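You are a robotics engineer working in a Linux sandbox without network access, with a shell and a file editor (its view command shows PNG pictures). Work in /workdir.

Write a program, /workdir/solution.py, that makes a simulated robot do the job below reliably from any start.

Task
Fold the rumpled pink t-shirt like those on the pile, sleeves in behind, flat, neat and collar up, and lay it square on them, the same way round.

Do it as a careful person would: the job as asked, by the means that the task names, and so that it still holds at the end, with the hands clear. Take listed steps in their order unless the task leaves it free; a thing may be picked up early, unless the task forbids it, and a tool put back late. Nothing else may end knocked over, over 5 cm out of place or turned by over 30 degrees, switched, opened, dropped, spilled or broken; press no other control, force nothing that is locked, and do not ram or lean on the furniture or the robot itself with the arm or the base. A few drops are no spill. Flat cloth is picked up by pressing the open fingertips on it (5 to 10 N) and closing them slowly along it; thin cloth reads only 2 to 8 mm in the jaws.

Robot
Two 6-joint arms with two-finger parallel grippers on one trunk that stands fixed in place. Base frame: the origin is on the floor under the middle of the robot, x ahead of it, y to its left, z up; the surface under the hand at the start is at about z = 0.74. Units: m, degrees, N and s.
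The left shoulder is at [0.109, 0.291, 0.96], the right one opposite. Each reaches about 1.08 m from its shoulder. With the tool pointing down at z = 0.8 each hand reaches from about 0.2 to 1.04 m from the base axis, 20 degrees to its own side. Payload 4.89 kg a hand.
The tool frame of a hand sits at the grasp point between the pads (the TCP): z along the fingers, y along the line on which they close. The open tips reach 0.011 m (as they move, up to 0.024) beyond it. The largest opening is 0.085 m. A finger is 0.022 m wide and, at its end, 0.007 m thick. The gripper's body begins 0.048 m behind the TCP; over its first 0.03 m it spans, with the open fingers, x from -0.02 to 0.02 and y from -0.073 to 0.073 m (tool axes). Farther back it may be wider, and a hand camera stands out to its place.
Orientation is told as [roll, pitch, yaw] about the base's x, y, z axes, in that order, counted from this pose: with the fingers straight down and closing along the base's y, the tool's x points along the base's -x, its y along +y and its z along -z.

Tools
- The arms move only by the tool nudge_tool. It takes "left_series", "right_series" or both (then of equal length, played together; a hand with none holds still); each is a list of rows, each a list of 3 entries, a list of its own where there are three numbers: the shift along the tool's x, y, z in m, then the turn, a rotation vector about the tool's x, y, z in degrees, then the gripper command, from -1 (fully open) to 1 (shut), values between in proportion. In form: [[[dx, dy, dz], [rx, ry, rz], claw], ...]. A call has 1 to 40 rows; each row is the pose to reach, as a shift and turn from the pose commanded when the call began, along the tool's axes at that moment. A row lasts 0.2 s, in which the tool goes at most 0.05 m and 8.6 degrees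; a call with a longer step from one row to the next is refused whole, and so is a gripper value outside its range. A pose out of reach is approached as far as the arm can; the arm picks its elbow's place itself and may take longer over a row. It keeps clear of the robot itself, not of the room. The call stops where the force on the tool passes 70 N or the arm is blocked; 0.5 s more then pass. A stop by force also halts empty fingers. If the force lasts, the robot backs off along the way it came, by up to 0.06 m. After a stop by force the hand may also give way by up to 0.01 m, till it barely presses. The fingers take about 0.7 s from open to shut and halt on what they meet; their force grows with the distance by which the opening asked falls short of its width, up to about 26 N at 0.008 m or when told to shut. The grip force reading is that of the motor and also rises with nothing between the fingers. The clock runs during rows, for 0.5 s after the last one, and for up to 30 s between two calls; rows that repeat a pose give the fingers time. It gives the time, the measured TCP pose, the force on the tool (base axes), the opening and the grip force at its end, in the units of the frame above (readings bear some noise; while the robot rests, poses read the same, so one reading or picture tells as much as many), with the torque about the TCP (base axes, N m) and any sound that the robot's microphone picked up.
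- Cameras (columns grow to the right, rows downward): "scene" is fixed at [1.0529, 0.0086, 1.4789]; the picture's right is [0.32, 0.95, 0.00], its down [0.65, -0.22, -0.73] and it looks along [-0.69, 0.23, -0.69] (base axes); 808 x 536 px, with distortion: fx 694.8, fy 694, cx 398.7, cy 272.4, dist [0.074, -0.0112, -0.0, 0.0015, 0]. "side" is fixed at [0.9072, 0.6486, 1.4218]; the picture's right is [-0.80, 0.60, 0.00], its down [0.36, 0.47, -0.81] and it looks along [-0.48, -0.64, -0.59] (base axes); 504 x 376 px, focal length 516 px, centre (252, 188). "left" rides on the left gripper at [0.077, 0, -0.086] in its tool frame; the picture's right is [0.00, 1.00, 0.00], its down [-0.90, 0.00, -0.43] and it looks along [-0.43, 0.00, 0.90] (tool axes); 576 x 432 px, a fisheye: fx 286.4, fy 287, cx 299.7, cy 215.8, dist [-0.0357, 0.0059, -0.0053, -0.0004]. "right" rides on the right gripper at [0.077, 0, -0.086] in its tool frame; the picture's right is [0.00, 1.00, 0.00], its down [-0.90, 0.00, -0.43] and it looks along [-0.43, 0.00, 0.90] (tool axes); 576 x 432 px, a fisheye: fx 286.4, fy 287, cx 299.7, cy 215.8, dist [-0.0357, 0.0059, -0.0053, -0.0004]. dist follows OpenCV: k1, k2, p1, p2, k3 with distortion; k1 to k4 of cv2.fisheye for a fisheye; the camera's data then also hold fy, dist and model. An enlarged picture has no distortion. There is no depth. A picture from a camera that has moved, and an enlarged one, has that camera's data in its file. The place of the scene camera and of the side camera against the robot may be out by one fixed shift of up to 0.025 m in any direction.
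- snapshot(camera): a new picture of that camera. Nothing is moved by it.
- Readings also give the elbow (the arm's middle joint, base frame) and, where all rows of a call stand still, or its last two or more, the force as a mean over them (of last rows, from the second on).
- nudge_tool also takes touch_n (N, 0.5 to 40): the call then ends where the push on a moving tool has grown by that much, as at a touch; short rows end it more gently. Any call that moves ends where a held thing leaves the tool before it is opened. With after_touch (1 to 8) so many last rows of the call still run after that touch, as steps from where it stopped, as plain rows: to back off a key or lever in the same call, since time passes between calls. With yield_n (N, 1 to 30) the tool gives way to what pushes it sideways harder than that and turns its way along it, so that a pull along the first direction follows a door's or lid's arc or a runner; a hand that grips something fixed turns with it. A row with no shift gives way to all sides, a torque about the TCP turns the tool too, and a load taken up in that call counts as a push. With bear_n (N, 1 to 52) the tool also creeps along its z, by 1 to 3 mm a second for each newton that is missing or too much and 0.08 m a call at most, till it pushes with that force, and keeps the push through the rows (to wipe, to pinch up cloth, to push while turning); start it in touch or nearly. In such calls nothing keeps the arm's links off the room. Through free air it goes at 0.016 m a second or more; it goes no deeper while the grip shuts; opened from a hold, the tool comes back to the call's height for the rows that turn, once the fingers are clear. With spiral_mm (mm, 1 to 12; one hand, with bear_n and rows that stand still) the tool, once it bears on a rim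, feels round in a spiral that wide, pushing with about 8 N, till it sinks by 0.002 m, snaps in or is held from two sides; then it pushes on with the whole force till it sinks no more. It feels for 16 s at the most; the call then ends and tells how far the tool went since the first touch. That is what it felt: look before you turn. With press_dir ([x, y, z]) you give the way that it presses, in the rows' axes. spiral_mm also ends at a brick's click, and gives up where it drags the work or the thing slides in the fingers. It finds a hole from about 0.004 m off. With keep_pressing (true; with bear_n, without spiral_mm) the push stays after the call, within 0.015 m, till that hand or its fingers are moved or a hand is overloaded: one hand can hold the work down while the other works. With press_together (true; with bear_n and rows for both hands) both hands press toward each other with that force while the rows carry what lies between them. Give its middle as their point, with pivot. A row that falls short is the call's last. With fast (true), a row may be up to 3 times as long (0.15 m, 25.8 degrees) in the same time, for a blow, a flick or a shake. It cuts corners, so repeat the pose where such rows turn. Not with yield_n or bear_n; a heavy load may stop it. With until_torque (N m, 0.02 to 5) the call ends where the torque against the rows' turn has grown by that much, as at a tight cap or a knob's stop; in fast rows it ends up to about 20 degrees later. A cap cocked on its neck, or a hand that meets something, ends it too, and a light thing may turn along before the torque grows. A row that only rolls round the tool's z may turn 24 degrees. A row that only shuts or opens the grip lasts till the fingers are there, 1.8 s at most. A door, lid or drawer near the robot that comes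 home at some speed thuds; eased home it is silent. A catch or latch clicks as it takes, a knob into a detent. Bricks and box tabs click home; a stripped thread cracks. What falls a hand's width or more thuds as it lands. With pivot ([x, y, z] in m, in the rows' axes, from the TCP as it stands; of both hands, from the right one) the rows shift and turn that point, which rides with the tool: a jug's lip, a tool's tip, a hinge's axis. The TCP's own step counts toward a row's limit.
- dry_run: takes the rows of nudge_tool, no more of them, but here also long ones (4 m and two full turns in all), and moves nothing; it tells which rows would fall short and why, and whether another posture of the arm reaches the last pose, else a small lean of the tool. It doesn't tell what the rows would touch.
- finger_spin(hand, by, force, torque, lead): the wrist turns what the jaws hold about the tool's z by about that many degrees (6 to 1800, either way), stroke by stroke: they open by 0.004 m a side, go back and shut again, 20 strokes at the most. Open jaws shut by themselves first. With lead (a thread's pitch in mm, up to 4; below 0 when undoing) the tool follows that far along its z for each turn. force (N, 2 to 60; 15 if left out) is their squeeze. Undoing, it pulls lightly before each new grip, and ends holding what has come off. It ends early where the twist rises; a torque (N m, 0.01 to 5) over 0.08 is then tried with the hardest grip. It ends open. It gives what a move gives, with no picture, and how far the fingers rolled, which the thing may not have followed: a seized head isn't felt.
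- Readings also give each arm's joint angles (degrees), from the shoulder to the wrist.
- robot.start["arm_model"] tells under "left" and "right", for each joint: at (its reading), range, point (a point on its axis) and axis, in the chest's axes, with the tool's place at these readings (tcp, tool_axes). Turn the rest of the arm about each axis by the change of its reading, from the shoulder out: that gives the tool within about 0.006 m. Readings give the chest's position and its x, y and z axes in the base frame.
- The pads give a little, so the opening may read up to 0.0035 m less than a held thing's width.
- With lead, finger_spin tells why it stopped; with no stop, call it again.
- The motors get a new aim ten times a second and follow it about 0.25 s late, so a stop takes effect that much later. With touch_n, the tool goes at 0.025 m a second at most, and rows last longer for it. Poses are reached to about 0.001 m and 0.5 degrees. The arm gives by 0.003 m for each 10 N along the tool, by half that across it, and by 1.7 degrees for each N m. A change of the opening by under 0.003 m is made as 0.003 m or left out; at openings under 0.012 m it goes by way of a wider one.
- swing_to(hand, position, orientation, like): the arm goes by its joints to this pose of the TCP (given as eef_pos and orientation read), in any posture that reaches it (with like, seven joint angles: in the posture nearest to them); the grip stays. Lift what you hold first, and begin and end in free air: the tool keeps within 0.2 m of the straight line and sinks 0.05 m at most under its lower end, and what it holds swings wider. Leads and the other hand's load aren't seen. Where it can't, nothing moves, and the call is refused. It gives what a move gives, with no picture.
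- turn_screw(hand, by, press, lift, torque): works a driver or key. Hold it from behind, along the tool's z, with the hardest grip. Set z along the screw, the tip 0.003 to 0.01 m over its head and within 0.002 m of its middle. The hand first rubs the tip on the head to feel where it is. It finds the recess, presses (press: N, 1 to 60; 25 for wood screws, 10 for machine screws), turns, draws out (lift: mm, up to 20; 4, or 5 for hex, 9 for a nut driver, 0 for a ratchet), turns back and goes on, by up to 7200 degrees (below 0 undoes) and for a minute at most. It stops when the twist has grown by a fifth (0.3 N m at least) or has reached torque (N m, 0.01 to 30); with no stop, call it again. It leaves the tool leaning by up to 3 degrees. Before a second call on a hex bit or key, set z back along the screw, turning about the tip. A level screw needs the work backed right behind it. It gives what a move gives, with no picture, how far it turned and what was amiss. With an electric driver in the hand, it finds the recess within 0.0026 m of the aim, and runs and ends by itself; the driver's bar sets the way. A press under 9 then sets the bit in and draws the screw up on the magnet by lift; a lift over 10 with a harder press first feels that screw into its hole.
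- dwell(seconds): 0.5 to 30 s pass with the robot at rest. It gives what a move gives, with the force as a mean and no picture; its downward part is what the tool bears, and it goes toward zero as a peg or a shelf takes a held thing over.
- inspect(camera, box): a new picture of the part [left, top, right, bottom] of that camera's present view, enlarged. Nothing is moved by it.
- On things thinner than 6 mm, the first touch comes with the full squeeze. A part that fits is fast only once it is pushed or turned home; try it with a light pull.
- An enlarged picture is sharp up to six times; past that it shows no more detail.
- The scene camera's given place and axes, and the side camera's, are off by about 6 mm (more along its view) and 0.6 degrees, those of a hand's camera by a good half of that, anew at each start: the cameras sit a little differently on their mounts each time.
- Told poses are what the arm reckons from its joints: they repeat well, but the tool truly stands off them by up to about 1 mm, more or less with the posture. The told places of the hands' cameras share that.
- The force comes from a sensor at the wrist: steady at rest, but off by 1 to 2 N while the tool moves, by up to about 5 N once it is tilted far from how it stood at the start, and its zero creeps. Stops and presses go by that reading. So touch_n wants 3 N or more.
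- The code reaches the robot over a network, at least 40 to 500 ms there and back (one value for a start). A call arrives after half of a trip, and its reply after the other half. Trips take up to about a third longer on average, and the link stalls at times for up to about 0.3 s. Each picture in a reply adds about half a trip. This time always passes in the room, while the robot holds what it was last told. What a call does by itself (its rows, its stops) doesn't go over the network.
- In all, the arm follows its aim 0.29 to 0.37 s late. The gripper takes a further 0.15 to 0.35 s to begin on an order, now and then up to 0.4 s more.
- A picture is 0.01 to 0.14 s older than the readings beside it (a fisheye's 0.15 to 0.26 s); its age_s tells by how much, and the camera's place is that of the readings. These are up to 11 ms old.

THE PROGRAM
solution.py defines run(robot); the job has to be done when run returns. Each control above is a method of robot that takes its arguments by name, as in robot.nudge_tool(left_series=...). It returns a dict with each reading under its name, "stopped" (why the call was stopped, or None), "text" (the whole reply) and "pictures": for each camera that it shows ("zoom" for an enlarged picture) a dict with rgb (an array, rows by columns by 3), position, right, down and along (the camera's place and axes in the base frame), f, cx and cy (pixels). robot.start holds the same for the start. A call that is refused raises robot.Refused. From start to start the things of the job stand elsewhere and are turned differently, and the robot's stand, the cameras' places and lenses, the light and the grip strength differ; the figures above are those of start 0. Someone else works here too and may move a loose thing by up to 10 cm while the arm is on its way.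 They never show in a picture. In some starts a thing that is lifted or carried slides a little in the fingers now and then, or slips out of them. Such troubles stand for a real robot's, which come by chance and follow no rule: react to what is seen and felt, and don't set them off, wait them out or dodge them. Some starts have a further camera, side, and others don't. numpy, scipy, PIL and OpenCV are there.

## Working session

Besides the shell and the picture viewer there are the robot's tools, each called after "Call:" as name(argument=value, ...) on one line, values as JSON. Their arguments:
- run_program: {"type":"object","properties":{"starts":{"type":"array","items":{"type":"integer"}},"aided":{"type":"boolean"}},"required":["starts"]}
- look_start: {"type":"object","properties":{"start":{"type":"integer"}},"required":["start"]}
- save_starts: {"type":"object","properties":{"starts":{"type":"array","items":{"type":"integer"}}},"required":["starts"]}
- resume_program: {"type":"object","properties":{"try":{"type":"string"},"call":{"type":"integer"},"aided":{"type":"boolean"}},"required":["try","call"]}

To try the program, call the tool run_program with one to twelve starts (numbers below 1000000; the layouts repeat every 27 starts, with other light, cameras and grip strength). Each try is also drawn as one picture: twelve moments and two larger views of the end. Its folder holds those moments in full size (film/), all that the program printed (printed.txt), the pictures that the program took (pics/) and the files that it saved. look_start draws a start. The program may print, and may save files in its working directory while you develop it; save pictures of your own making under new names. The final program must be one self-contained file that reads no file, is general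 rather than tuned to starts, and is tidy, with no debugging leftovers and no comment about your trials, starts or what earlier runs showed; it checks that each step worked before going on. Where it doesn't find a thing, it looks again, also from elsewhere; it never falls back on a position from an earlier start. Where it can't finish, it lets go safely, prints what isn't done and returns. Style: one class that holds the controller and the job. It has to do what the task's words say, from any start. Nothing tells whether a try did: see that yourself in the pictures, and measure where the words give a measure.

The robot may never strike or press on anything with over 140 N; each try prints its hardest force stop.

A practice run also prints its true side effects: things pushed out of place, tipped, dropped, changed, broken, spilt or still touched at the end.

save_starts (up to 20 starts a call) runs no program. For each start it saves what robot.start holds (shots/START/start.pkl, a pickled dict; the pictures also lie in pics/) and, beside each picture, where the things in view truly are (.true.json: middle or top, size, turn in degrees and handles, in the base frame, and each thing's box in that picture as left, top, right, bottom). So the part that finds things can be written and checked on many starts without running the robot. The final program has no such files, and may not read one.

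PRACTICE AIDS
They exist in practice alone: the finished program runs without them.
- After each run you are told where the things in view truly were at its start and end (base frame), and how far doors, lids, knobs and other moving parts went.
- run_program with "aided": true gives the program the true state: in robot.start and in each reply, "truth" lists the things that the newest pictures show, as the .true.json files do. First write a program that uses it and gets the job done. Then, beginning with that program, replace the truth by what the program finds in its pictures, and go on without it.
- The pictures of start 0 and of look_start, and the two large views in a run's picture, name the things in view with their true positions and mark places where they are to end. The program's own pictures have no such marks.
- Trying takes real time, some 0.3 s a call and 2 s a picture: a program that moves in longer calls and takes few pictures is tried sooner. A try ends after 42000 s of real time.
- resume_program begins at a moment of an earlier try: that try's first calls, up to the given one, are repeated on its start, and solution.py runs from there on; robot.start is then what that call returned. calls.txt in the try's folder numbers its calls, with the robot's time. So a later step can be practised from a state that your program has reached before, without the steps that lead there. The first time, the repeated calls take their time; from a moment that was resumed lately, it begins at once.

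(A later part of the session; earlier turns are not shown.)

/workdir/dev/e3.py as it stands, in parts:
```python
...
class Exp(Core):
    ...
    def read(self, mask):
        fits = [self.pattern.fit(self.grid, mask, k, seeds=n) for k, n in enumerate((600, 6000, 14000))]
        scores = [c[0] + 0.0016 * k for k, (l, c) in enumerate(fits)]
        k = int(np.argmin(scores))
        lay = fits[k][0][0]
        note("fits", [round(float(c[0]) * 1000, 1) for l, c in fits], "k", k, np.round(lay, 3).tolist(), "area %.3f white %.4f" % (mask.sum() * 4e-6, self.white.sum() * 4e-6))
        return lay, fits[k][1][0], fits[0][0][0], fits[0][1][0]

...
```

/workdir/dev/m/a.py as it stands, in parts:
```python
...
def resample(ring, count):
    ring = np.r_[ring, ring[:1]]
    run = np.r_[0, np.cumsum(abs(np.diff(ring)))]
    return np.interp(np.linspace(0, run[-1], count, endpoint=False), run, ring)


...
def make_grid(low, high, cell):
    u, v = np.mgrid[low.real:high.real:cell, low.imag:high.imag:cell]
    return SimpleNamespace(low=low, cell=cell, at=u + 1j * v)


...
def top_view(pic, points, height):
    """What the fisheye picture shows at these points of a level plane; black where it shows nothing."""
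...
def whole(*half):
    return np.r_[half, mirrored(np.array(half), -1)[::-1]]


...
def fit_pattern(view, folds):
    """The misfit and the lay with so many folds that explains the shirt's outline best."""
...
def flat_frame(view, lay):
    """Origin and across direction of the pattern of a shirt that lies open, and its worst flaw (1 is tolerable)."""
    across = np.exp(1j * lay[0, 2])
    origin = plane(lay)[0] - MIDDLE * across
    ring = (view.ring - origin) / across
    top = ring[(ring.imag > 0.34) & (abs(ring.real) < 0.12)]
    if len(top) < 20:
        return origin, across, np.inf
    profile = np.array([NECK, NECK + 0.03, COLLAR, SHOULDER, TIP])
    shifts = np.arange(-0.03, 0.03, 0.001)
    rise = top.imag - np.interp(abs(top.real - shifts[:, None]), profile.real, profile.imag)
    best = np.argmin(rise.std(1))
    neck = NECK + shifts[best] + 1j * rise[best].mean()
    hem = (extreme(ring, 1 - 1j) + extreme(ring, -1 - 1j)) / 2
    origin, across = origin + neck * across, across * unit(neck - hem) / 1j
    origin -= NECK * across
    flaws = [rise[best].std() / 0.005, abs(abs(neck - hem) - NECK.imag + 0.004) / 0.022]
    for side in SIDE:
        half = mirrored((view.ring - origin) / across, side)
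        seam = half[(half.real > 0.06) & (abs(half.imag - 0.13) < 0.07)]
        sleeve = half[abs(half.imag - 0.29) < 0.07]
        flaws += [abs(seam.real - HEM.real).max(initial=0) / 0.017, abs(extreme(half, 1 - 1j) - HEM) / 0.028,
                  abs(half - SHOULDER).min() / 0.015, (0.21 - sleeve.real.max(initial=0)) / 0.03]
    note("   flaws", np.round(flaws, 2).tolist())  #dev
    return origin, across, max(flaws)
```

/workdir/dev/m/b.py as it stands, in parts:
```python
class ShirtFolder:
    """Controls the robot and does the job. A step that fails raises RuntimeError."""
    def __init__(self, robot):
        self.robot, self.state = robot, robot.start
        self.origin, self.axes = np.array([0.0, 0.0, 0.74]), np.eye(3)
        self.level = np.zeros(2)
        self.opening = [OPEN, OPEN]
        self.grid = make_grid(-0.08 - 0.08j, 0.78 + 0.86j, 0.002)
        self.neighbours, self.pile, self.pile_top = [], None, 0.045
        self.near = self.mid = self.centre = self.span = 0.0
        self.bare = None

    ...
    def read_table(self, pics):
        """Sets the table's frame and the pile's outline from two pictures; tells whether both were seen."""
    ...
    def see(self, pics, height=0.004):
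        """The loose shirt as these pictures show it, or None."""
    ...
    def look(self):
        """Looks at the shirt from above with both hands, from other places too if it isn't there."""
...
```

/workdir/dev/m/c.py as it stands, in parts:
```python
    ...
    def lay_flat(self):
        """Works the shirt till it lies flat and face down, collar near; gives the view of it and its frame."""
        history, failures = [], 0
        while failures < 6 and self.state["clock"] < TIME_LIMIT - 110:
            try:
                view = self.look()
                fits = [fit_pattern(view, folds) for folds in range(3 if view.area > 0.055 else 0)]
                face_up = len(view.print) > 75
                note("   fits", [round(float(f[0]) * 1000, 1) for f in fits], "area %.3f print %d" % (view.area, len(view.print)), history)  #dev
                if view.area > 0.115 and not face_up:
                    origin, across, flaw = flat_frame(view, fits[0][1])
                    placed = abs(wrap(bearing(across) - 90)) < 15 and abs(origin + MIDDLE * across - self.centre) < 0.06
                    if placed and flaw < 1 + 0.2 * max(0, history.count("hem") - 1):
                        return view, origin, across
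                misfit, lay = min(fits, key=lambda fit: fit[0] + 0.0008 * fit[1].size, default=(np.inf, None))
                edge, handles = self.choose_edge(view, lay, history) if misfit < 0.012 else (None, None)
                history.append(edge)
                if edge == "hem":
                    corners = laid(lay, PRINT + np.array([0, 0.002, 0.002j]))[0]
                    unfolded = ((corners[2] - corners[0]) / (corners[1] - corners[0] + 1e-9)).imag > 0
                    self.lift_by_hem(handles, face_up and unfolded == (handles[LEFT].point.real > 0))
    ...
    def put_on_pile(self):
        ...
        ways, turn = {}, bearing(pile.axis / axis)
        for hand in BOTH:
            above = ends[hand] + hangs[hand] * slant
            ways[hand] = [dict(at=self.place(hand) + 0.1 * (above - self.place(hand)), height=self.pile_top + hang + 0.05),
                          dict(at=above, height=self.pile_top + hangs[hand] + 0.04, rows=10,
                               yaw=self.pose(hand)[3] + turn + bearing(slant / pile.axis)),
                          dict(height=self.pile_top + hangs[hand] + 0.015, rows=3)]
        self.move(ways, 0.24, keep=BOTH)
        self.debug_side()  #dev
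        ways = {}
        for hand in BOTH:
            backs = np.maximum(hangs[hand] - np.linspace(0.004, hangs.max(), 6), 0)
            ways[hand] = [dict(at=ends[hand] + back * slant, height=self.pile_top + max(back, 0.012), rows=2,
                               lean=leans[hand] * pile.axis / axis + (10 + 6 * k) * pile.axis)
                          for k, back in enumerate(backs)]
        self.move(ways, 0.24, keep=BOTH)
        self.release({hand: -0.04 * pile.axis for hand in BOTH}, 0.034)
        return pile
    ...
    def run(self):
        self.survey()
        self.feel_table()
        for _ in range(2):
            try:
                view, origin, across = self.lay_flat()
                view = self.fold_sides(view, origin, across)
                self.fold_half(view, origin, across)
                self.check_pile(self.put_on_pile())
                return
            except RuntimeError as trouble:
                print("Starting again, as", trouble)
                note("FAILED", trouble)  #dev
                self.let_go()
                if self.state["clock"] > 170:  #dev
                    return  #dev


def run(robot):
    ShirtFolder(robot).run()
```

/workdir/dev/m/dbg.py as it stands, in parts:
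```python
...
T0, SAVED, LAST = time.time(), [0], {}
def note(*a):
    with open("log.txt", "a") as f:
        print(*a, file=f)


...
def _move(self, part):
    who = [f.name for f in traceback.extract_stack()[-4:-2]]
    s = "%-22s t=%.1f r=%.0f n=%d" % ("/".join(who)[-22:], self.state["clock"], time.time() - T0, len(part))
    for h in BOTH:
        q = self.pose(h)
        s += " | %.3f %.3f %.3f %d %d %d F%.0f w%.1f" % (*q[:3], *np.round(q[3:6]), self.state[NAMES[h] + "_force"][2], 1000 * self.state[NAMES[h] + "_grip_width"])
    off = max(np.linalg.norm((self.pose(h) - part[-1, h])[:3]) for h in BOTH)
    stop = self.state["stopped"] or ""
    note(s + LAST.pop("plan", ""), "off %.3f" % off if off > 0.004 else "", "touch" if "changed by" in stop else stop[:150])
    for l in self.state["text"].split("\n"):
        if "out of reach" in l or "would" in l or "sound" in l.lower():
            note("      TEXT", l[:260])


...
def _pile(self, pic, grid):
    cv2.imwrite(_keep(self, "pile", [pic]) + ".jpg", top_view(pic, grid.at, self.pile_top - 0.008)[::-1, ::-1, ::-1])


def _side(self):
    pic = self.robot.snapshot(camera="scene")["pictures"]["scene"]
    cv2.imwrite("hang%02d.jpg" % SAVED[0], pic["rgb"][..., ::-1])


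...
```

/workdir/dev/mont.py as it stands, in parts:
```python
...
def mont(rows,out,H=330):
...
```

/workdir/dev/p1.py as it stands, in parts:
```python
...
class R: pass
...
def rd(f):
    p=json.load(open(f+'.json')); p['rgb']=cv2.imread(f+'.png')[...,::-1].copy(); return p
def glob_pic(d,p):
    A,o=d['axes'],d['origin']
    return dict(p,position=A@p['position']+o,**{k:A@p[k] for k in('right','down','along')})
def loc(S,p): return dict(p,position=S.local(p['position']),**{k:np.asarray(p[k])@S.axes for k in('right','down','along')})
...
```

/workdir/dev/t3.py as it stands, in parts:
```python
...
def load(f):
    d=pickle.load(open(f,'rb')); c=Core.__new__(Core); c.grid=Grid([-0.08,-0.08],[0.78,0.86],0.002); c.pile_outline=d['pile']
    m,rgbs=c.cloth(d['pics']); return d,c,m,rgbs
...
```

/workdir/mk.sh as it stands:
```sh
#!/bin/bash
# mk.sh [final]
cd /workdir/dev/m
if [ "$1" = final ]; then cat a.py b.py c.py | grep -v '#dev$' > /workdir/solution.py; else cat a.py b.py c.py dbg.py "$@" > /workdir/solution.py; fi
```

Call:
run_program(starts=[23,24,26], aided=true)

```text
start 23: the program ran to its end; ended at 30 s after 22 calls; force stops 0; side effects: none; picture: runs/009_start23/film.png
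truly, at the start (base frame, m): pink t-shirt middle [0.652, 0.118, 0.77], its own corners (two of the hem, then the upper outer ends) [[0.624, 0.142, 0.741], [0.654, 0.192, 0.742], [0.623, 0.164, 0.763], [0.684, 0.105, 0.741]], the middle of its top edge [0.706, 0.165, 0.743], 21% lying open; folded pink t-shirt middle [0.66, 0.525, 0.771], turned -91.0 degrees; folded pink t-shirt middle [0.659, 0.515, 0.75], turned -94.0 degrees; star pane middle [0.847, 0.547, 0.798], turned 90.0 degrees; house pane middle [0.847, 0.663, 0.798], turned 90.0 degrees; moon pane middle [0.933, 0.547, 0.798], turned 90.0 degrees; pane rack middle [0.89, 0.605, 0.751], turned 90.0 degrees; tree pane middle [0.933, 0.663, 0.798], turned 90.0 degrees
truly, at the end (base frame, m): pink t-shirt middle [0.652, 0.118, 0.77], its own corners (two of the hem, then the upper outer ends) [[0.624, 0.142, 0.741], [0.654, 0.192, 0.742], [0.623, 0.164, 0.763], [0.684, 0.105, 0.741]], the middle of its top edge [0.706, 0.165, 0.743], 21% lying open

start 24: the program ran to its end; ended at 34 s after 22 calls; force stops 0; side effects: none; picture: runs/009_start24/film.png
truly, at the start (base frame, m): pink t-shirt middle [0.651, 0.125, 0.77], its own corners (two of the hem, then the upper outer ends) [[0.624, 0.149, 0.741], [0.656, 0.199, 0.742], [0.624, 0.172, 0.763], [0.682, 0.111, 0.741]], the middle of its top edge [0.707, 0.17, 0.743], 21% lying open; folded pink t-shirt middle [0.596, 0.478, 0.771], turned -82.0 degrees; folded pink t-shirt middle [0.598, 0.475, 0.75], turned -85.0 degrees; star pane middle [0.797, 0.547, 0.798], turned 90.0 degrees; house pane middle [0.797, 0.663, 0.798], turned 90.0 degrees; moon pane middle [0.883, 0.547, 0.798], turned 90.0 degrees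; pane rack middle [0.84, 0.605, 0.751], turned 90.0 degrees; tree pane middle [0.883, 0.663, 0.798], turned 90.0 degrees
truly, at the end (base frame, m): pink t-shirt middle [0.651, 0.125, 0.77], its own corners (two of the hem, then the upper outer ends) [[0.624, 0.149, 0.741], [0.656, 0.199, 0.742], [0.624, 0.172, 0.763], [0.682, 0.111, 0.741]], the middle of its top edge [0.707, 0.17, 0.743], 21% lying open

start 26: the program ran to its end; ended at 37 s after 22 calls; force stops 0; side effects: none; picture: runs/009_start26/film.png
truly, at the start (base frame, m): pink t-shirt middle [0.637, 0.177, 0.77], its own corners (two of the hem, then the upper outer ends) [[0.6, 0.178, 0.741], [0.592, 0.236, 0.742], [0.585, 0.195, 0.763], [0.669, 0.187, 0.741]], the middle of its top edge [0.65, 0.247, 0.743], 21% lying open; folded pink t-shirt middle [0.621, 0.46, 0.771], turned -86.0 degrees; folded pink t-shirt middle [0.623, 0.454, 0.75], turned -89.0 degrees; star pane middle [0.797, 0.497, 0.798], turned 90.0 degrees; house pane middle [0.797, 0.613, 0.798], turned 90.0 degrees
truly, at the end (base frame, m): pink t-shirt middle [0.637, 0.177, 0.77], its own corners (two of the hem, then the upper outer ends) [[0.6, 0.178, 0.741], [0.592, 0.236, 0.742], [0.585, 0.195, 0.763], [0.669, 0.187, 0.741]], the middle of its top edge [0.65, 0.247, 0.743], 21% lying open
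```

```bash
cd /workdir; cat > dev/p2.py <<'E'
import sys,re,glob,pickle,numpy as np
for d in sys.argv[1:]:
    L=open(d+'/log.txt').read(); w=re.findall(r'wall (\S+)',L)
    k=pickle.load(open(glob.glob(d+'/k*pile.pkl')[0],'rb'))
    T=[t for f in sorted(glob.glob(d+'/k*.pkl')) for t in pickle.load(open(f,'rb'))['truth'] if t['name']=='folded pink t-shirt' and t['centre'][2]>.76][0]
    c=(np.array(T['centre'])-k['origin'])@k['axes']
    m=re.search(r'pile (\(\S+\)) axis (\S+) size (\S+ \S+) (\S+)',L); z=complex(m.group(1))
    yaw=T['yaw']+90-np.degrees(np.arctan2(k['axes'][1,0],k['axes'][0,0]))
    print(d[5:],[int(float(x))%10000 for x in w],re.findall(r'bulk (.*)',L),'err %.3f %.3f %.1f'%(z.real-c[0],z.imag-c[1],float(m.group(2))-yaw),m.group(3),'mark',np.round((complex(m.group(4))-z)/np.exp(1j*np.radians(float(m.group(2)))),3),re.findall(r'level (.*)',L),re.findall(r'top (.{6})',L),'Trace' in L,re.findall(r'off \S+ *\n',L))
E
python3 dev/p2.py runs/008_* runs/009_*; cut -c1-190 runs/008_start21/log.txt
```

```text
008_start10 [2693, 2795] ['[0.039 0.028]'] err -0.004 0.000 -1.0 0.218 0.184 mark (-0.059-0.01j) ['[ 0.00008335 -0.00013098]'] ['0.0400'] False []
008_start11 [2623, 2735] ['[0.037 0.024]'] err -0.010 -0.003 -0.4 0.220 0.186 mark (-0.056-0.006j) ['[-0.00007345  0.00034812]'] ['0.0403'] False []
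008_start12 [2693, 2792] ['[0.037 0.027]'] err -0.006 -0.002 1.1 0.219 0.185 mark (-0.056-0.005j) ['[0.00056285 0.0002523 ]'] ['0.0382'] False []
008_start15 [2693, 2809] ['[0.037 0.027]'] err 0.002 0.001 -1.8 0.216 0.185 mark (-0.058-0.01j) ['[ 0.00052812 -0.00020188]'] ['0.0365'] False []
008_start17 [2623, 2747] ['[0.039 0.027]'] err -0.014 -0.001 0.1 0.224 0.193 mark (-0.059-0.004j) ['[-0.00001098  0.00022655]'] ['0.0374'] False []
008_start18 [2694, 2785] ['[0.036 0.025]'] err -0.003 0.002 -0.1 0.223 0.189 mark (-0.058-0.007j) ['[-0.00007272  0.0005123 ]'] ['0.0403'] False []
008_start19 [2622, 2741] ['[0.038 0.026]'] err -0.000 0.001 -3.0 0.222 0.188 mark (-0.061-0.013j) ['[0.00059812 0.00000902]'] ['0.0382'] False []
008_start20 [2623, 2753] ['[0.039 0.024]'] err -0.011 -0.000 0.8 0.219 0.185 mark (-0.056-0.005j) ['[ 0.00007147 -0.00001098]'] ['0.0407'] False []
008_start21 [2693, 2782] ['[0.035 0.025]'] err -0.005 -0.001 0.3 0.222 0.188 mark (-0.059-0.005j) ['[0.00011147 0.00004147]'] ['0.0401'] False []
008_start5 [2623, 2737] ['[0.037 0.024]'] err -0.002 0.003 -1.0 0.216 0.180 mark (-0.057-0.009j) ['[ 0.00037841 -0.0001677 ]'] ['0.0407'] False []
008_start7 [2693, 2810] ['[0.038 0.025]'] err -0.006 0.001 -2.0 0.218 0.182 mark (-0.057-0.009j) ['[0.00058859 0.00031812]'] ['0.0376'] False []
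008_start8 [2622, 2731] ['[0.039 0.026]'] err -0.006 -0.000 0.5 0.218 0.184 mark (-0.056-0.005j) ['[ 0.00005728 -0.00057098]'] ['0.0407'] False []
009_start23 [2870, 2960] ['[0.039 0.027]'] err -0.008 -0.003 -0.5 0.218 0.183 mark (-0.056-0.006j) ['[ 0.00023655 -0.00088188]'] ['0.0404'] False []
009_start24 [2864, 2964] ['[0.038 0.026]'] err -0.003 -0.005 -0.6 0.219 0.185 mark (-0.056-0.008j) ['[0.00032613 0.00016147]'] ['0.0380'] False []
009_start26 [2870, 2987] ['[0.039 0.025]'] err -0.005 -0.007 -0.3 0.221 0.187 mark (-0.059-0.007j) ['[-0.0001268  0.0001832]'] ['0.0406'] False []
wall 1798682693.9294655
run/survey             t=1.7 r=5 n=5 | 0.421 0.320 0.520 0 3 0 F-0 w85.1 | 0.420 -0.240 0.520 0 3 0 F-0 w85.1 dev[0, 0, 0, 0] room 0.065#13  
bulk [0.035 0.025]
table [ 0.54  -0.188  0.74 ] 0.0 heap (0.142+0.383j) pile (0.173+0.611j) span 0.524 near 0.012 mid 0.260
feel_table/touch_down  t=4.7 r=17 n=10 | 0.303 0.425 0.030 -4 0 0 F0 w49.6 | -0.120 -0.052 0.520 0 3 0 F1 w85.1 dev[0, 0, 0, 0] room 0.039#9  
feel_table/touch_down  t=7.2 r=22 n=14 | 0.304 0.425 -0.000 -4 0 0 F1 w49.6 | -0.120 -0.052 0.519 0 3 0 F0 w85.1 dev[0, 0, 0, 0] room 0.023#5 off 0.025 touch
feel_table/touch_down  t=8.5 r=26 n=3 | 0.304 0.425 0.200 -3 0 0 F-0 w49.6 | -0.120 -0.052 0.519 0 3 0 F-0 w85.1 dev[0, 0, 0, 0] room 0.039#9  
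run/feel_table         t=9.8 r=29 n=3 | 0.235 0.459 0.449 -8 -2 0 F-1 w84.7 | -0.120 -0.052 0.519 0 3 0 F0 w85.1 dev[0, 0, 0, 0] room 0.020#0  
feel_table/touch_down  t=12.3 r=35 n=9 | 0.234 0.459 0.451 -8 -2 0 F1 w85.1 | 0.212 0.108 0.031 16 0 0 F0 w50.0 dev[0, 0, 0, 0] room 0.021#0  
feel_table/touch_down  t=14.8 r=41 n=14 | 0.234 0.459 0.450 -8 -2 0 F0 w85.1 | 0.212 0.108 -0.000 16 0 0 F1 w50.3 dev[0, 0, 0, 0] room 0.019#0 off 0.025 touch
feel_table/touch_down  t=16.1 r=44 n=3 | 0.234 0.459 0.450 -8 -2 0 F-0 w85.1 | 0.212 0.107 0.200 16 0 0 F-0 w50.0 dev[0, 0, 0, 0] room 0.020#0  
run/feel_table         t=17.3 r=47 n=3 | 0.235 0.458 0.450 -8 -2 0 F-0 w85.1 | 0.202 0.057 0.455 8 2 0 F-0 w85.1 dev[0, 0, 0, 0] room 0.020#0  
level [0.00011147 0.00004147]
run/look               t=18.4 r=50 n=2 | 0.233 0.460 0.451 -8 -2 0 F-0 w85.1 | 0.201 0.056 0.456 8 2 0 F1 w85.1 dev[0, 0, 0, 0] room 0.020#0  
  keep k00_run 0.21 [[0.112, 0.397, 0.001], [0.131, 0.453, 0.002], [0.106, 0.419, 0.023], [0.178, 0.374, 0.001], [0.188, 0.437, 0.002]]
run/find_pile          t=20.1 r=59 n=3 | 0.208 0.586 0.316 -8 -4 0 F0 w85.1 | 0.201 0.057 0.456 8 2 0 F1 w85.1 dev[0, 0, 0, 0] room 0.020#0  
  keep k01_pile 0.21 [[0.112, 0.397, 0.001], [0.131, 0.453, 0.002], [0.106, 0.419, 0.023], [0.178, 0.374, 0.001], [0.188, 0.437, 0.002]]
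pile (0.1826+0.6273j) axis 6.3 size 0.222 0.188 (0.12464393945106049+0.6154818204666628j)
run/touch_down         t=21.8 r=66 n=4 | 0.182 0.627 0.080 27 -20 12 F1 w50.0 | 0.201 0.057 0.456 8 2 0 F0 w85.1 dev[0, 0, 0, 0] room 0.025#12  
run/touch_down         t=24.8 r=75 n=14 | 0.183 0.626 0.040 27 -20 11 F0 w50.0 | 0.201 0.057 0.456 8 2 0 F-0 w85.1 dev[0, 0, 0, 0] room 0.003#10 off 0.015 touch
run/touch_down         t=26.0 r=80 n=3 | 0.183 0.627 0.251 27 -19 11 F-0 w50.0 | 0.201 0.057 0.456 8 2 0 F0 w85.1 dev[0, 0, 0, 0] room 0.025#12  
top 0.040117104420830316
run/look               t=28.0 r=85 n=4 | 0.235 0.459 0.450 -8 -2 0 F0 w85.1 | 0.201 0.056 0.456 8 3 0 F0 w85.1 dev[0, 0, 0, 0] room 0.020#0  
  keep k02_run 0.21 [[0.112, 0.397, 0.001], [0.131, 0.453, 0.002], [0.106, 0.419, 0.023], [0.178, 0.374, 0.001], [0.188, 0.437, 0.002]]
wall 1798682782.7877831
```

```bash
cd /workdir; cat > dev/p3.py <<'E'
exec(open('/workdir/dev/p1.py').read().split('for n in sys.argv')[0])
sys.path.insert(0,'/workdir/dev'); from mont import mont
ims=[]
for a in sys.argv[1:]:
    n,k=a.split('/')
    r=R(); r.start=pickle.load(open(f'/workdir/shots/{n}/start.pkl','rb')); S=m.ShirtFolder(r); S.debug_view=lambda *a:None
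    D=f'/workdir/runs/005_start{n}/'; m.note=lambda *a:None
    S.read_table([loc(S,rd(D+'pics/002_left')),loc(S,rd(D+'pics/003_right'))])
    d=pickle.load(open(glob.glob(D+k+'*.pkl')[0],'rb')); pics=[loc(S,glob_pic(d,p)) for p in d['pics']]
    view=S.see(pics); m.note=lambda *x:print(a,*x)
    o,ac,fl=m.flat_frame(view,m.fit_pattern(view,0)[1])
    g=m.make_grid(-.04-.28j,.47+.28j,.0012); Z=o+(1j*g.at.real+g.at.imag)*ac
    im=m.top_view(pics[0],Z,.004).copy()
    for z in m.resample(m.whole(m.HEM,m.ARMPIT,m.CUFF,m.TIP,m.SHOULDER,m.COLLAR,m.NECK),200):
        cv2.circle(im,(int((z.real+.28)/.0012),int((z.imag+.04)/.0012)),1,(0,0,0),-1)
    ims.append(im[::-1,:,::-1].copy())
mont([ims[:4],ims[4:]],'/workdir/pics/a.png',380)
E
python3 dev/p3.py 0/k07 0/k08 0/k09 3/k08 6/k11 14/k12 14/k07 2/k08
```

```text
0/k07    flaws [1.13, 0.08, 0.4, 0.46, 0.25, -0.94, 0.3, 0.62, 0.7, 0.74]
0/k08    flaws [1.17, 0.77, 0.73, 1.5, 0.14, -0.83, 0.71, 0.41, 0.65, 0.19]
0/k09    flaws [0.97, 0.14, 0.4, 0.14, 0.11, -0.79, 0.57, 0.19, 0.08, 0.13]
3/k08    flaws [0.57, 0.46, 0.34, 1.08, 0.24, 1.07, 0.77, 0.08, 0.08, -1.11]
6/k11    flaws [1.31, 0.6, 0.74, 0.48, 0.62, 0.24, 0.3, 0.84, 1.34, -0.36]
14/k12    flaws [1.07, 1.39, 0.49, 0.78, 0.64, -0.07, 0.42, 1.7, 1.05, 0.78]
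14/k07    flaws [1.38, 0.9, 1.8, 1.32, 1.69, 1.79, 0.28, 0.53, 0.07, -0.62]
2/k08    flaws [0.92, 0.28, 0.77, 0.56, 0.27, -0.9, 2.65, 0.97, 0.09, 0.92]
```

View /workdir/pics/a.png

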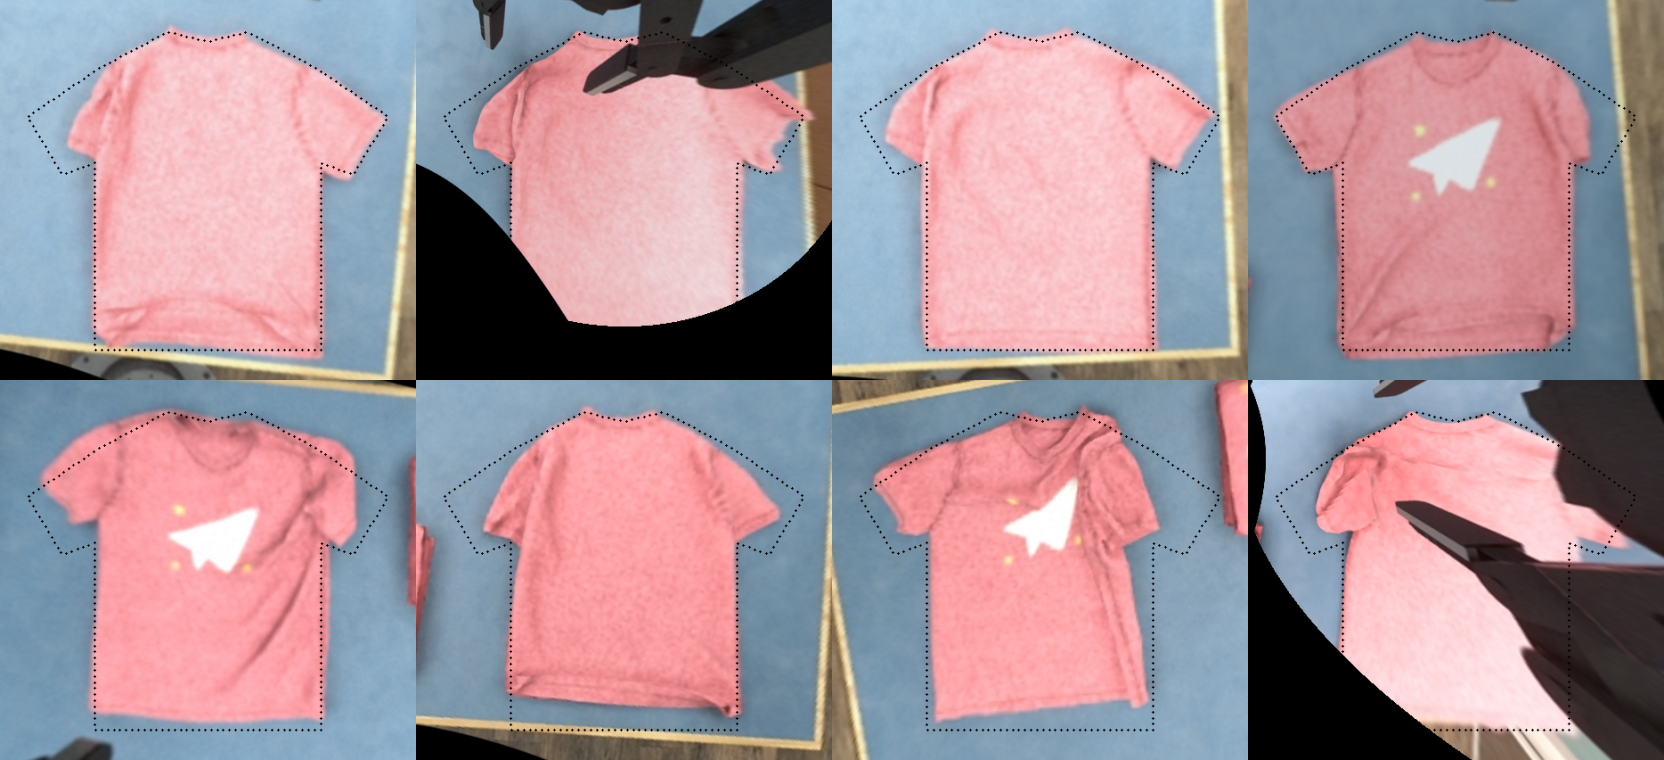

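```bash
cd /workdir; python3 - <<'E'
p='dev/m/a.py'; s=open(p).read()
s=s.replace("rise[best].std() / 0.005","rise[best].std() / 0.007")
open(p,'w').write(s)
p='dev/m/b.py'; s=open(p).read()
s=s.replace("self.pile_top = [], None, 0.045","self.pile_top = [], None, 0.042")
open(p,'w').write(s)
p='dev/m/c.py'; s=open(p).read()
s=s.replace("self.pile_top - 0.008","self.pile_top - 0.013")
s=s.replace('''            try:
                view = self.look()
''','''            if self.state["clock"] > 215: break  #dev
            try:
                view = self.look()
''')
s=s.replace('flaw < 1 + 0.2 * max(0, history.count("hem") - 1)','flaw < 1.15 + 0.25 * max(0, history.count("hem") - 1)')
s=s.replace("        self.debug_side()  #dev\n","")
s=s.replace('if self.state["clock"] > 170:  #dev','if self.state["clock"] > 150:  #dev')
open(p,'w').write(s)
p='dev/m/dbg.py'; s=open(p).read()
s=s.replace("self.pile_top - 0.008","self.pile_top - 0.013")
s=s.replace('''    for l in self.state["text"]''','''    if who[-1] in ("spread", "fold_over", "put_on_pile") or who[-1] == "release" and who[0] == "put_on_pile":
        _side(self, who[-1])
    for l in self.state["text"]''')
s=s.replace('''def _side(self):''','''def _side(self, tag):''').replace('''cv2.imwrite("hang%02d.jpg" % SAVED[0], pic["rgb"][..., ::-1])''','''cv2.imwrite("s%02d_%03d_%s.jpg" % (SAVED[0], self.state["clock"], tag), pic["rgb"][..., ::-1])''')
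s+='''

def run(robot):
    try:
        ShirtFolder(robot).run()
    except Exception:
        note(traceback.format_exc())
'''
open(p,'w').write(s)
E
./mk.sh; export OMP_NUM_THREADS=1 OPENBLAS_NUM_THREADS=1; python3 dev/fake3.py 3; tail -3 /tmp/fake/3/log.txt; ls /tmp/fake/3 | wc -l
```

```text
3 clock 173 cpu 13
  keep k11_pile None 
pile (0.1747+0.6281j) axis -14.6 size 0.228 0.188 (0.1170879890456336+0.6436641632870326j)
beyond 0.002 -0.001j
44
```

Call:
run_program(starts=[0,1,2,3,4,5,11,14,16,21,22,24], aided=true)

```text
start 0: the program ran to its end; ended at 71 s after 37 calls; force stops 0; side effects: none; picture: runs/010_start0/film.png
truly, at the start (base frame, m): pink t-shirt middle [0.562, 0.148, 0.77], its own corners (two of the hem, then the upper outer ends) [[0.533, 0.171, 0.741], [0.562, 0.222, 0.742], [0.531, 0.193, 0.763], [0.594, 0.137, 0.741]], the middle of its top edge [0.615, 0.196, 0.742], 21% lying open; folded pink t-shirt middle [0.6, 0.517, 0.771], turned -88.0 degrees; folded pink t-shirt middle [0.599, 0.509, 0.75], turned -91.0 degrees; star pane middle [0.797, 0.547, 0.798], turned 90.0 degrees; house pane middle [0.797, 0.663, 0.798], turned 90.0 degrees; moon pane middle [0.883, 0.547, 0.798], turned 90.0 degrees; pane rack middle [0.84, 0.605, 0.751], turned 90.0 degrees; tree pane middle [0.883, 0.663, 0.798], turned 90.0 degrees
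truly, at the end (base frame, m): pink t-shirt middle [0.608, 0.076, 0.745], its own corners (two of the hem, then the upper outer ends) [[0.494, -0.185, 0.742], [0.698, 0.037, 0.742], [0.494, 0.326, 0.749], [0.806, -0.035, 0.748]], the middle of its top edge [0.714, 0.203, 0.742], 66% lying open; folded pink t-shirt middle [0.599, 0.509, 0.75], turned -91.0 degrees; folded pink t-shirt middle [0.6, 0.517, 0.771], turned -88.0 degrees; star pane middle [0.797, 0.547, 0.798], turned 90.0 degrees; moon pane middle [0.883, 0.547, 0.798], turned 90.0 degrees; pane rack middle [0.84, 0.605, 0.751], turned 90.0 degrees; house pane middle [0.797, 0.663, 0.798], turned 90.0 degrees
Spreading again, as an arm did not get through: it fell short
Starting again, as a move was refused: row 10 steps farther than a row can; nothing moved

start 1: the program ran to its end; ended at 54 s after 25 calls; force stops 0; side effects: none; picture: runs/010_start1/film.png
truly, at the start (base frame, m): pink t-shirt middle [0.712, 0.228, 0.77], its own corners (two of the hem, then the upper outer ends) [[0.676, 0.232, 0.741], [0.672, 0.291, 0.742], [0.662, 0.25, 0.763], [0.746, 0.236, 0.741]], the middle of its top edge [0.731, 0.298, 0.743], 21% lying open; folded pink t-shirt middle [0.668, 0.578, 0.771], turned -78.0 degrees; folded pink t-shirt middle [0.67, 0.576, 0.75], turned -81.0 degrees; star pane middle [0.847, 0.597, 0.798], turned 90.0 degrees; house pane middle [0.847, 0.713, 0.798], turned 90.0 degrees
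truly, at the end (base frame, m): pink t-shirt middle [0.716, 0.242, 0.76], its own corners (two of the hem, then the upper outer ends) [[0.775, 0.026, 0.742], [0.676, 0.113, 0.751], [0.662, 0.296, 0.741], [0.708, 0.167, 0.749]], the middle of its top edge [0.695, 0.347, 0.748], 32% lying open; folded pink t-shirt middle [0.668, 0.578, 0.771], turned -78.0 degrees; folded pink t-shirt middle [0.67, 0.576, 0.75], turned -81.0 degrees; star pane middle [0.847, 0.597, 0.798], turned 90.0 degrees; moon pane middle [0.933, 0.597, 0.798], turned 90.0 degrees; pane rack middle [0.89, 0.655, 0.751], turned 90.0 degrees; house pane middle [0.847, 0.713, 0.798], turned 90.0 degrees
Spreading again, as an arm did not get through: it fell short
While laying the shirt down, an arm did not get through: it fell short
Starting again, as an arm did not get through: it fell short

start 2: the program ran to its end; ended at 43 s after 25 calls; force stops 0; side effects: none; picture: runs/010_start2/film.png
truly, at the start (base frame, m): pink t-shirt middle [0.709, -0.049, 0.77], its own corners (two of the hem, then the upper outer ends) [[0.673, -0.044, 0.741], [0.673, 0.015, 0.742], [0.66, -0.025, 0.763], [0.743, -0.044, 0.741]], the middle of its top edge [0.731, 0.019, 0.743], 21% lying open; folded pink t-shirt middle [0.725, 0.391, 0.771], turned -94.0 degrees; folded pink t-shirt middle [0.723, 0.379, 0.75], turned -97.0 degrees; star pane middle [0.897, 0.397, 0.798], turned 90.0 degrees
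truly, at the end (base frame, m): pink t-shirt middle [0.74, 0.101, 0.759], its own corners (two of the hem, then the upper outer ends) [[0.774, -0.131, 0.742], [0.694, -0.014, 0.751], [0.69, 0.158, 0.741], [0.742, 0.022, 0.741]], the middle of its top edge [0.725, 0.217, 0.745], 32% lying open; folded pink t-shirt middle [0.725, 0.391, 0.771], turned -94.0 degrees; folded pink t-shirt middle [0.723, 0.379, 0.75], turned -97.0 degrees; star pane middle [0.897, 0.397, 0.798], turned 90.0 degrees; moon pane middle [0.983, 0.397, 0.798], turned 90.0 degrees; pane rack middle [0.94, 0.455, 0.751], turned 90.0 degrees; house pane middle [0.897, 0.513, 0.798], turned 90.0 degrees; tree pane middle [0.983, 0.513, 0.798], turned 90.0 degrees
Spreading again, as an arm did not get through: it fell short
While laying the shirt down, an arm did not get through: it fell short
Starting again, as an arm did not get through: it fell short

start 3: the program ran to its end; ended at 56 s after 25 calls; force stops 0; side effects: none; picture: runs/010_start3/film.png
truly, at the start (base frame, m): pink t-shirt middle [0.442, 0.066, 0.77], its own corners (two of the hem, then the upper outer ends) [[0.41, 0.084, 0.741], [0.43, 0.139, 0.742], [0.405, 0.106, 0.763], [0.475, 0.059, 0.741]], the middle of its top edge [0.487, 0.121, 0.743], 21% lying open; star pane middle [0.647, 0.397, 0.798], turned 90.0 degrees; folded pink t-shirt middle [0.459, 0.304, 0.771], turned -105.0 degrees; moon pane middle [0.733, 0.397, 0.798], turned 90.0 degrees; folded pink t-shirt middle [0.455, 0.295, 0.75], turned -107.0 degrees; house pane middle [0.647, 0.513, 0.798], turned 90.0 degrees; pane rack middle [0.69, 0.455, 0.751], turned 90.0 degrees; tree pane middle [0.733, 0.513, 0.798],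 turned 90.0 degrees
truly, at the end (base frame, m): pink t-shirt middle [0.586, 0.063, 0.761], its own corners (two of the hem, then the upper outer ends) [[0.588, -0.152, 0.742], [0.549, -0.034, 0.741], [0.558, 0.108, 0.741], [0.594, -0.002, 0.741]], the middle of its top edge [0.592, 0.147, 0.742], 29% lying open; folded pink t-shirt middle [0.459, 0.304, 0.771], turned -105.0 degrees; folded pink t-shirt middle [0.455, 0.295, 0.75], turned -107.0 degrees; star pane middle [0.647, 0.397, 0.798], turned 90.0 degrees; moon pane middle [0.733, 0.397, 0.798], turned 90.0 degrees; pane rack middle [0.69, 0.455, 0.751], turned 90.0 degrees; house pane middle [0.647, 0.513, 0.798], turned 90.0 degrees; tree pane middle [0.733, 0.513, 0.798], turned 90.0 degrees
Spreading again, as an arm did not get through: it fell short
While laying the shirt down, an arm did not get through: it fell short
Starting again, as an arm did not get through: it fell short

start 4: the program ran to its end; ended at 31 s after 19 calls; force stops 0; side effects: none; picture: runs/010_start4/film.png
truly, at the start (base frame, m): pink t-shirt middle [0.657, -0.172, 0.77], its own corners (two of the hem, then the upper outer ends) [[0.621, -0.172, 0.741], [0.611, -0.114, 0.742], [0.605, -0.155, 0.763], [0.69, -0.161, 0.741]], the middle of its top edge [0.668, -0.101, 0.743], 21% lying open; folded pink t-shirt middle [0.67, 0.176, 0.771], turned -92.0 degrees; folded pink t-shirt middle [0.668, 0.166, 0.75], turned -94.0 degrees; star pane middle [0.847, 0.197, 0.798], turned 90.0 degrees
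truly, at the end (base frame, m): pink t-shirt middle [0.657, -0.172, 0.77], its own corners (two of the hem, then the upper outer ends) [[0.621, -0.172, 0.741], [0.611, -0.114, 0.742], [0.605, -0.155, 0.763], [0.69, -0.161, 0.741]], the middle of its top edge [0.668, -0.101, 0.743], 21% lying open; folded pink t-shirt middle [0.67, 0.176, 0.771], turned -92.0 degrees; folded pink t-shirt middle [0.668, 0.166, 0.75], turned -94.0 degrees; star pane middle [0.847, 0.197, 0.798], turned 90.0 degrees; moon pane middle [0.933, 0.197, 0.798], turned 90.0 degrees
Spreading again, as an arm did not get through: it fell short
Starting again, as an arm did not get through: it fell short

start 5: the program ran to its end; ended at 49 s after 25 calls; force stops 0; side effects: none; picture: runs/010_start5/film.png
truly, at the start (base frame, m): pink t-shirt middle [0.425, -0.061, 0.77], its own corners (two of the hem, then the upper outer ends) [[0.392, -0.044, 0.741], [0.41, 0.012, 0.742], [0.386, -0.023, 0.763], [0.459, -0.066, 0.741]], the middle of its top edge [0.467, -0.003, 0.743], 21% lying open; moon pane middle [0.683, 0.347, 0.798], turned 90.0 degrees; star pane middle [0.597, 0.347, 0.798], turned 90.0 degrees; pane rack middle [0.64, 0.405, 0.751], turned 90.0 degrees; tree pane middle [0.683, 0.463, 0.798], turned 90.0 degrees; house pane middle [0.597, 0.463, 0.798], turned 90.0 degrees; folded pink t-shirt middle [0.381, 0.322, 0.771], turned -89.0 degrees; folded pink t-shirt middle [0.38, 0.314, 0.75], turned -92.0 degrees
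truly, at the end (base frame, m): pink t-shirt middle [0.593, 0.078, 0.757], its own corners (two of the hem, then the upper outer ends) [[0.596, -0.156, 0.743], [0.498, -0.028, 0.745], [0.53, 0.137, 0.746], [0.577, -0.011, 0.745]], the middle of its top edge [0.599, 0.197, 0.744], 34% lying open; star pane middle [0.597, 0.347, 0.798], turned 90.0 degrees; moon pane middle [0.683, 0.347, 0.798], turned 90.0 degrees; folded pink t-shirt middle [0.381, 0.322, 0.771], turned -89.0 degrees; pane rack middle [0.64, 0.405, 0.751], turned 90.0 degrees; folded pink t-shirt middle [0.38, 0.314, 0.75], turned -92.0 degrees; house pane middle [0.597, 0.463, 0.798], turned 90.0 degrees; tree pane middle [0.683, 0.463, 0.798], turned 90.0 degrees
Spreading again, as an arm did not get through: it fell short
While laying the shirt down, an arm did not get through: it fell short
Starting again, as an arm did not get through: it fell short

start 11: the program ran to its end; ended at 53 s after 29 calls; force stops 0; side effects: none; picture: runs/010_start11/film.png
truly, at the start (base frame, m): pink t-shirt middle [0.425, -0.154, 0.77], its own corners (two of the hem, then the upper outer ends) [[0.398, -0.129, 0.741], [0.43, -0.08, 0.742], [0.398, -0.106, 0.763], [0.456, -0.168, 0.741]], the middle of its top edge [0.481, -0.11, 0.743], 21% lying open; star pane middle [0.597, 0.247, 0.798], turned 90.0 degrees; moon pane middle [0.683, 0.247, 0.798], turned 90.0 degrees; folded pink t-shirt middle [0.405, 0.195, 0.771], turned -75.0 degrees; folded pink t-shirt middle [0.407, 0.193, 0.75], turned -77.0 degrees; pane rack middle [0.64, 0.305, 0.751], turned 90.0 degrees; house pane middle [0.597, 0.363, 0.798], turned 90.0 degrees; tree pane middle [0.683, 0.363, 0.798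], turned 90.0 degrees
truly, at the end (base frame, m): pink t-shirt middle [0.62, -0.131, 0.758], its own corners (two of the hem, then the upper outer ends) [[0.56, 0.047, 0.742], [0.598, 0.026, 0.742], [0.632, -0.22, 0.741], [0.561, -0.145, 0.741]], the middle of its top edge [0.59, -0.286, 0.742], 32% lying open; star pane middle [0.597, 0.247, 0.798], turned 90.0 degrees; moon pane middle [0.683, 0.247, 0.798], turned 90.0 degrees; folded pink t-shirt middle [0.405, 0.195, 0.771], turned -75.0 degrees; folded pink t-shirt middle [0.407, 0.193, 0.75], turned -77.0 degrees; pane rack middle [0.64, 0.305, 0.751], turned 90.0 degrees; house pane middle [0.597, 0.363, 0.798], turned 90.0 degrees; tree pane middle [0.683, 0.363, 0.798], turned 90.0 degrees
Spreading again, as an arm did not get through: it fell short
While laying the shirt down, an arm did not get through: it fell short
Starting again, as an arm did not get through: it fell short

start 14: the program ran to its end; ended at 43 s after 25 calls; force stops 0; side effects: none; picture: runs/010_start14/film.png
truly, at the start (base frame, m): pink t-shirt middle [0.797, 0.055, 0.77], its own corners (two of the hem, then the upper outer ends) [[0.761, 0.053, 0.741], [0.748, 0.11, 0.742], [0.744, 0.069, 0.763], [0.829, 0.068, 0.741]], the middle of its top edge [0.805, 0.126, 0.743], 21% lying open; folded pink t-shirt middle [0.758, 0.369, 0.771], turned -91.0 degrees; folded pink t-shirt middle [0.757, 0.359, 0.75], turned -94.0 degrees; star pane middle [0.947, 0.447, 0.798], turned 90.0 degrees; house pane middle [0.947, 0.563, 0.798], turned 90.0 degrees; moon pane middle [1.033, 0.447, 0.798], turned 90.0 degrees; pane rack middle [0.99, 0.505, 0.751], turned 90.0 degrees; tree pane middle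 [1.033, 0.563, 0.798], turned 90.0 degrees
truly, at the end (base frame, m): pink t-shirt middle [0.811, 0.12, 0.76], its own corners (two of the hem, then the upper outer ends) [[0.875, -0.094, 0.742], [0.787, -0.012, 0.746], [0.77, 0.149, 0.745], [0.793, 0.036, 0.748]], the middle of its top edge [0.801, 0.229, 0.748], 29% lying open; folded pink t-shirt middle [0.758, 0.369, 0.771], turned -91.0 degrees; folded pink t-shirt middle [0.757, 0.359, 0.75], turned -94.0 degrees; star pane middle [0.947, 0.447, 0.798], turned 90.0 degrees; moon pane middle [1.033, 0.447, 0.798], turned 90.0 degrees; pane rack middle [0.99, 0.505, 0.751], turned 90.0 degrees; house pane middle [0.947, 0.563, 0.798], turned 90.0 degrees
Spreading again, as an arm did not get through: it fell short
While laying the shirt down, an arm did not get through: it fell short
Starting again, as an arm did not get through: it fell short

start 16: the program ran to its end; ended at 49 s after 25 calls; force stops 0; side effects: none; picture: runs/010_start16/film.png
truly, at the start (base frame, m): pink t-shirt middle [0.638, 0.015, 0.77], its own corners (two of the hem, then the upper outer ends) [[0.632, 0.051, 0.741], [0.687, 0.071, 0.742], [0.645, 0.07, 0.763], [0.655, -0.014, 0.741]], the middle of its top edge [0.71, 0.017, 0.743], 21% lying open; folded pink t-shirt middle [0.817, 0.256, 0.771], turned -130.0 degrees; folded pink t-shirt middle [0.815, 0.25, 0.75], turned -132.0 degrees; star pane middle [1.021, 0.177, 0.798], turned 45.0 degrees
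truly, at the end (base frame, m): pink t-shirt middle [0.536, 0.095, 0.756], its own corners (two of the hem, then the upper outer ends) [[0.56, -0.064, 0.742], [0.599, 0.056, 0.741], [0.594, 0.19, 0.741], [0.58, -0.023, 0.764]], the middle of its top edge [0.569, 0.18, 0.761], 30% lying open; folded pink t-shirt middle [0.817, 0.256, 0.771], turned -130.0 degrees; folded pink t-shirt middle [0.815, 0.25, 0.75], turned -132.0 degrees
Spreading again, as an arm did not get through: it fell short
While laying the shirt down, an arm did not get through: it fell short
Starting again, as an arm did not get through: it fell short

start 21: the program ran to its end; ended at 46 s after 25 calls; force stops 0; side effects: none; picture: runs/010_start21/film.png
truly, at the start (base frame, m): pink t-shirt middle [0.684, 0.192, 0.77], its own corners (two of the hem, then the upper outer ends) [[0.652, 0.209, 0.741], [0.671, 0.265, 0.742], [0.646, 0.231, 0.763], [0.718, 0.186, 0.741]], the middle of its top edge [0.728, 0.249, 0.742], 21% lying open; folded pink t-shirt middle [0.728, 0.44, 0.771], turned -84.0 degrees; folded pink t-shirt middle [0.73, 0.435, 0.75], turned -87.0 degrees
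truly, at the end (base frame, m): pink t-shirt middle [0.769, 0.181, 0.758], its own corners (two of the hem, then the upper outer ends) [[0.772, -0.029, 0.742], [0.716, 0.069, 0.741], [0.708, 0.272, 0.741], [0.779, 0.125, 0.741]], the middle of its top edge [0.757, 0.302, 0.742], 35% lying open; folded pink t-shirt middle [0.728, 0.44, 0.771], turned -84.0 degrees; folded pink t-shirt middle [0.73, 0.435, 0.75], turned -87.0 degrees; star pane middle [0.897, 0.547, 0.798], turned 90.0 degrees; moon pane middle [0.983, 0.547, 0.798], turned 90.0 degrees; pane rack middle [0.94, 0.605, 0.751], turned 90.0 degrees; house pane middle [0.897, 0.663, 0.798], turned 90.0 degrees
Spreading again, as an arm did not get through: it fell short
While laying the shirt down, an arm did not get through: it fell short
Starting again, as an arm did not get through: it fell short

start 22: the program ran to its end; ended at 51 s after 25 calls; force stops 0; side effects: none; picture: runs/010_start22/film.png
truly, at the start (base frame, m): pink t-shirt middle [0.332, 0.07, 0.77], its own corners (two of the hem, then the upper outer ends) [[0.298, 0.083, 0.741], [0.31, 0.141, 0.742], [0.29, 0.104, 0.763], [0.366, 0.069, 0.741]], the middle of its top edge [0.368, 0.132, 0.743], 21% lying open; moon pane middle [0.633, 0.397, 0.798], turned 90.0 degrees; star pane middle [0.547, 0.397, 0.798], turned 90.0 degrees; tree pane middle [0.633, 0.513, 0.798], turned 90.0 degrees; house pane middle [0.547, 0.513, 0.798], turned 90.0 degrees; pane rack middle [0.59, 0.455, 0.751], turned 90.0 degrees; folded pink t-shirt middle [0.346, 0.346, 0.771], turned -90.0 degrees; folded pink t-shirt middle [0.345, 0.336, 0.75], turned -93.0 degrees
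truly, at the end (base frame, m): pink t-shirt middle [0.635, 0.064, 0.756], its own corners (two of the hem, then the upper outer ends) [[0.673, -0.158, 0.742], [0.605, -0.076, 0.754], [0.565, 0.157, 0.757], [0.601, -0.046, 0.741]], the middle of its top edge [0.547, 0.18, 0.742], 35% lying open; star pane middle [0.547, 0.397, 0.798], turned 90.0 degrees; moon pane middle [0.633, 0.397, 0.798], turned 90.0 degrees; folded pink t-shirt middle [0.346, 0.346, 0.771], turned -90.0 degrees; pane rack middle [0.59, 0.455, 0.751], turned 90.0 degrees; folded pink t-shirt middle [0.345, 0.336, 0.75], turned -93.0 degrees; house pane middle [0.547, 0.513, 0.798], turned 90.0 degrees; tree pane middle [0.633, 0.513, 0.798], turned 90.0 degrees
Spreading again, as an arm did not get through: it fell short
While laying the shirt down, an arm did not get through: it fell short
Starting again, as an arm did not get through: it fell short

start 24: the program ran to its end; ended at 82 s after 39 calls; force stops 0; side effects: none; picture: runs/010_start24/film.png
truly, at the start (base frame, m): pink t-shirt middle [0.651, 0.125, 0.77], its own corners (two of the hem, then the upper outer ends) [[0.624, 0.149, 0.741], [0.656, 0.199, 0.742], [0.624, 0.172, 0.763], [0.682, 0.111, 0.741]], the middle of its top edge [0.707, 0.17, 0.743], 21% lying open; folded pink t-shirt middle [0.596, 0.478, 0.771], turned -82.0 degrees; folded pink t-shirt middle [0.598, 0.475, 0.75], turned -85.0 degrees; star pane middle [0.797, 0.547, 0.798], turned 90.0 degrees; house pane middle [0.797, 0.663, 0.798], turned 90.0 degrees; moon pane middle [0.883, 0.547, 0.798], turned 90.0 degrees; pane rack middle [0.84, 0.605, 0.751], turned 90.0 degrees; tree pane middle [0.883, 0.663, 0.798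], turned 90.0 degrees
truly, at the end (base frame, m): pink t-shirt middle [0.614, 0.073, 0.746], its own corners (two of the hem, then the upper outer ends) [[0.495, -0.173, 0.742], [0.704, 0.031, 0.742], [0.499, 0.329, 0.753], [0.813, -0.027, 0.747]], the middle of its top edge [0.716, 0.201, 0.742], 65% lying open; folded pink t-shirt middle [0.596, 0.478, 0.771], turned -82.0 degrees; folded pink t-shirt middle [0.598, 0.475, 0.75], turned -85.0 degrees; star pane middle [0.797, 0.547, 0.798], turned 90.0 degrees; moon pane middle [0.883, 0.547, 0.798], turned 90.0 degrees; pane rack middle [0.84, 0.605, 0.751], turned 90.0 degrees; house pane middle [0.797, 0.663, 0.798], turned 90.0 degrees
Spreading again, as an arm did not get through: it fell short
Starting again, as an arm did not get through: it fell short
```

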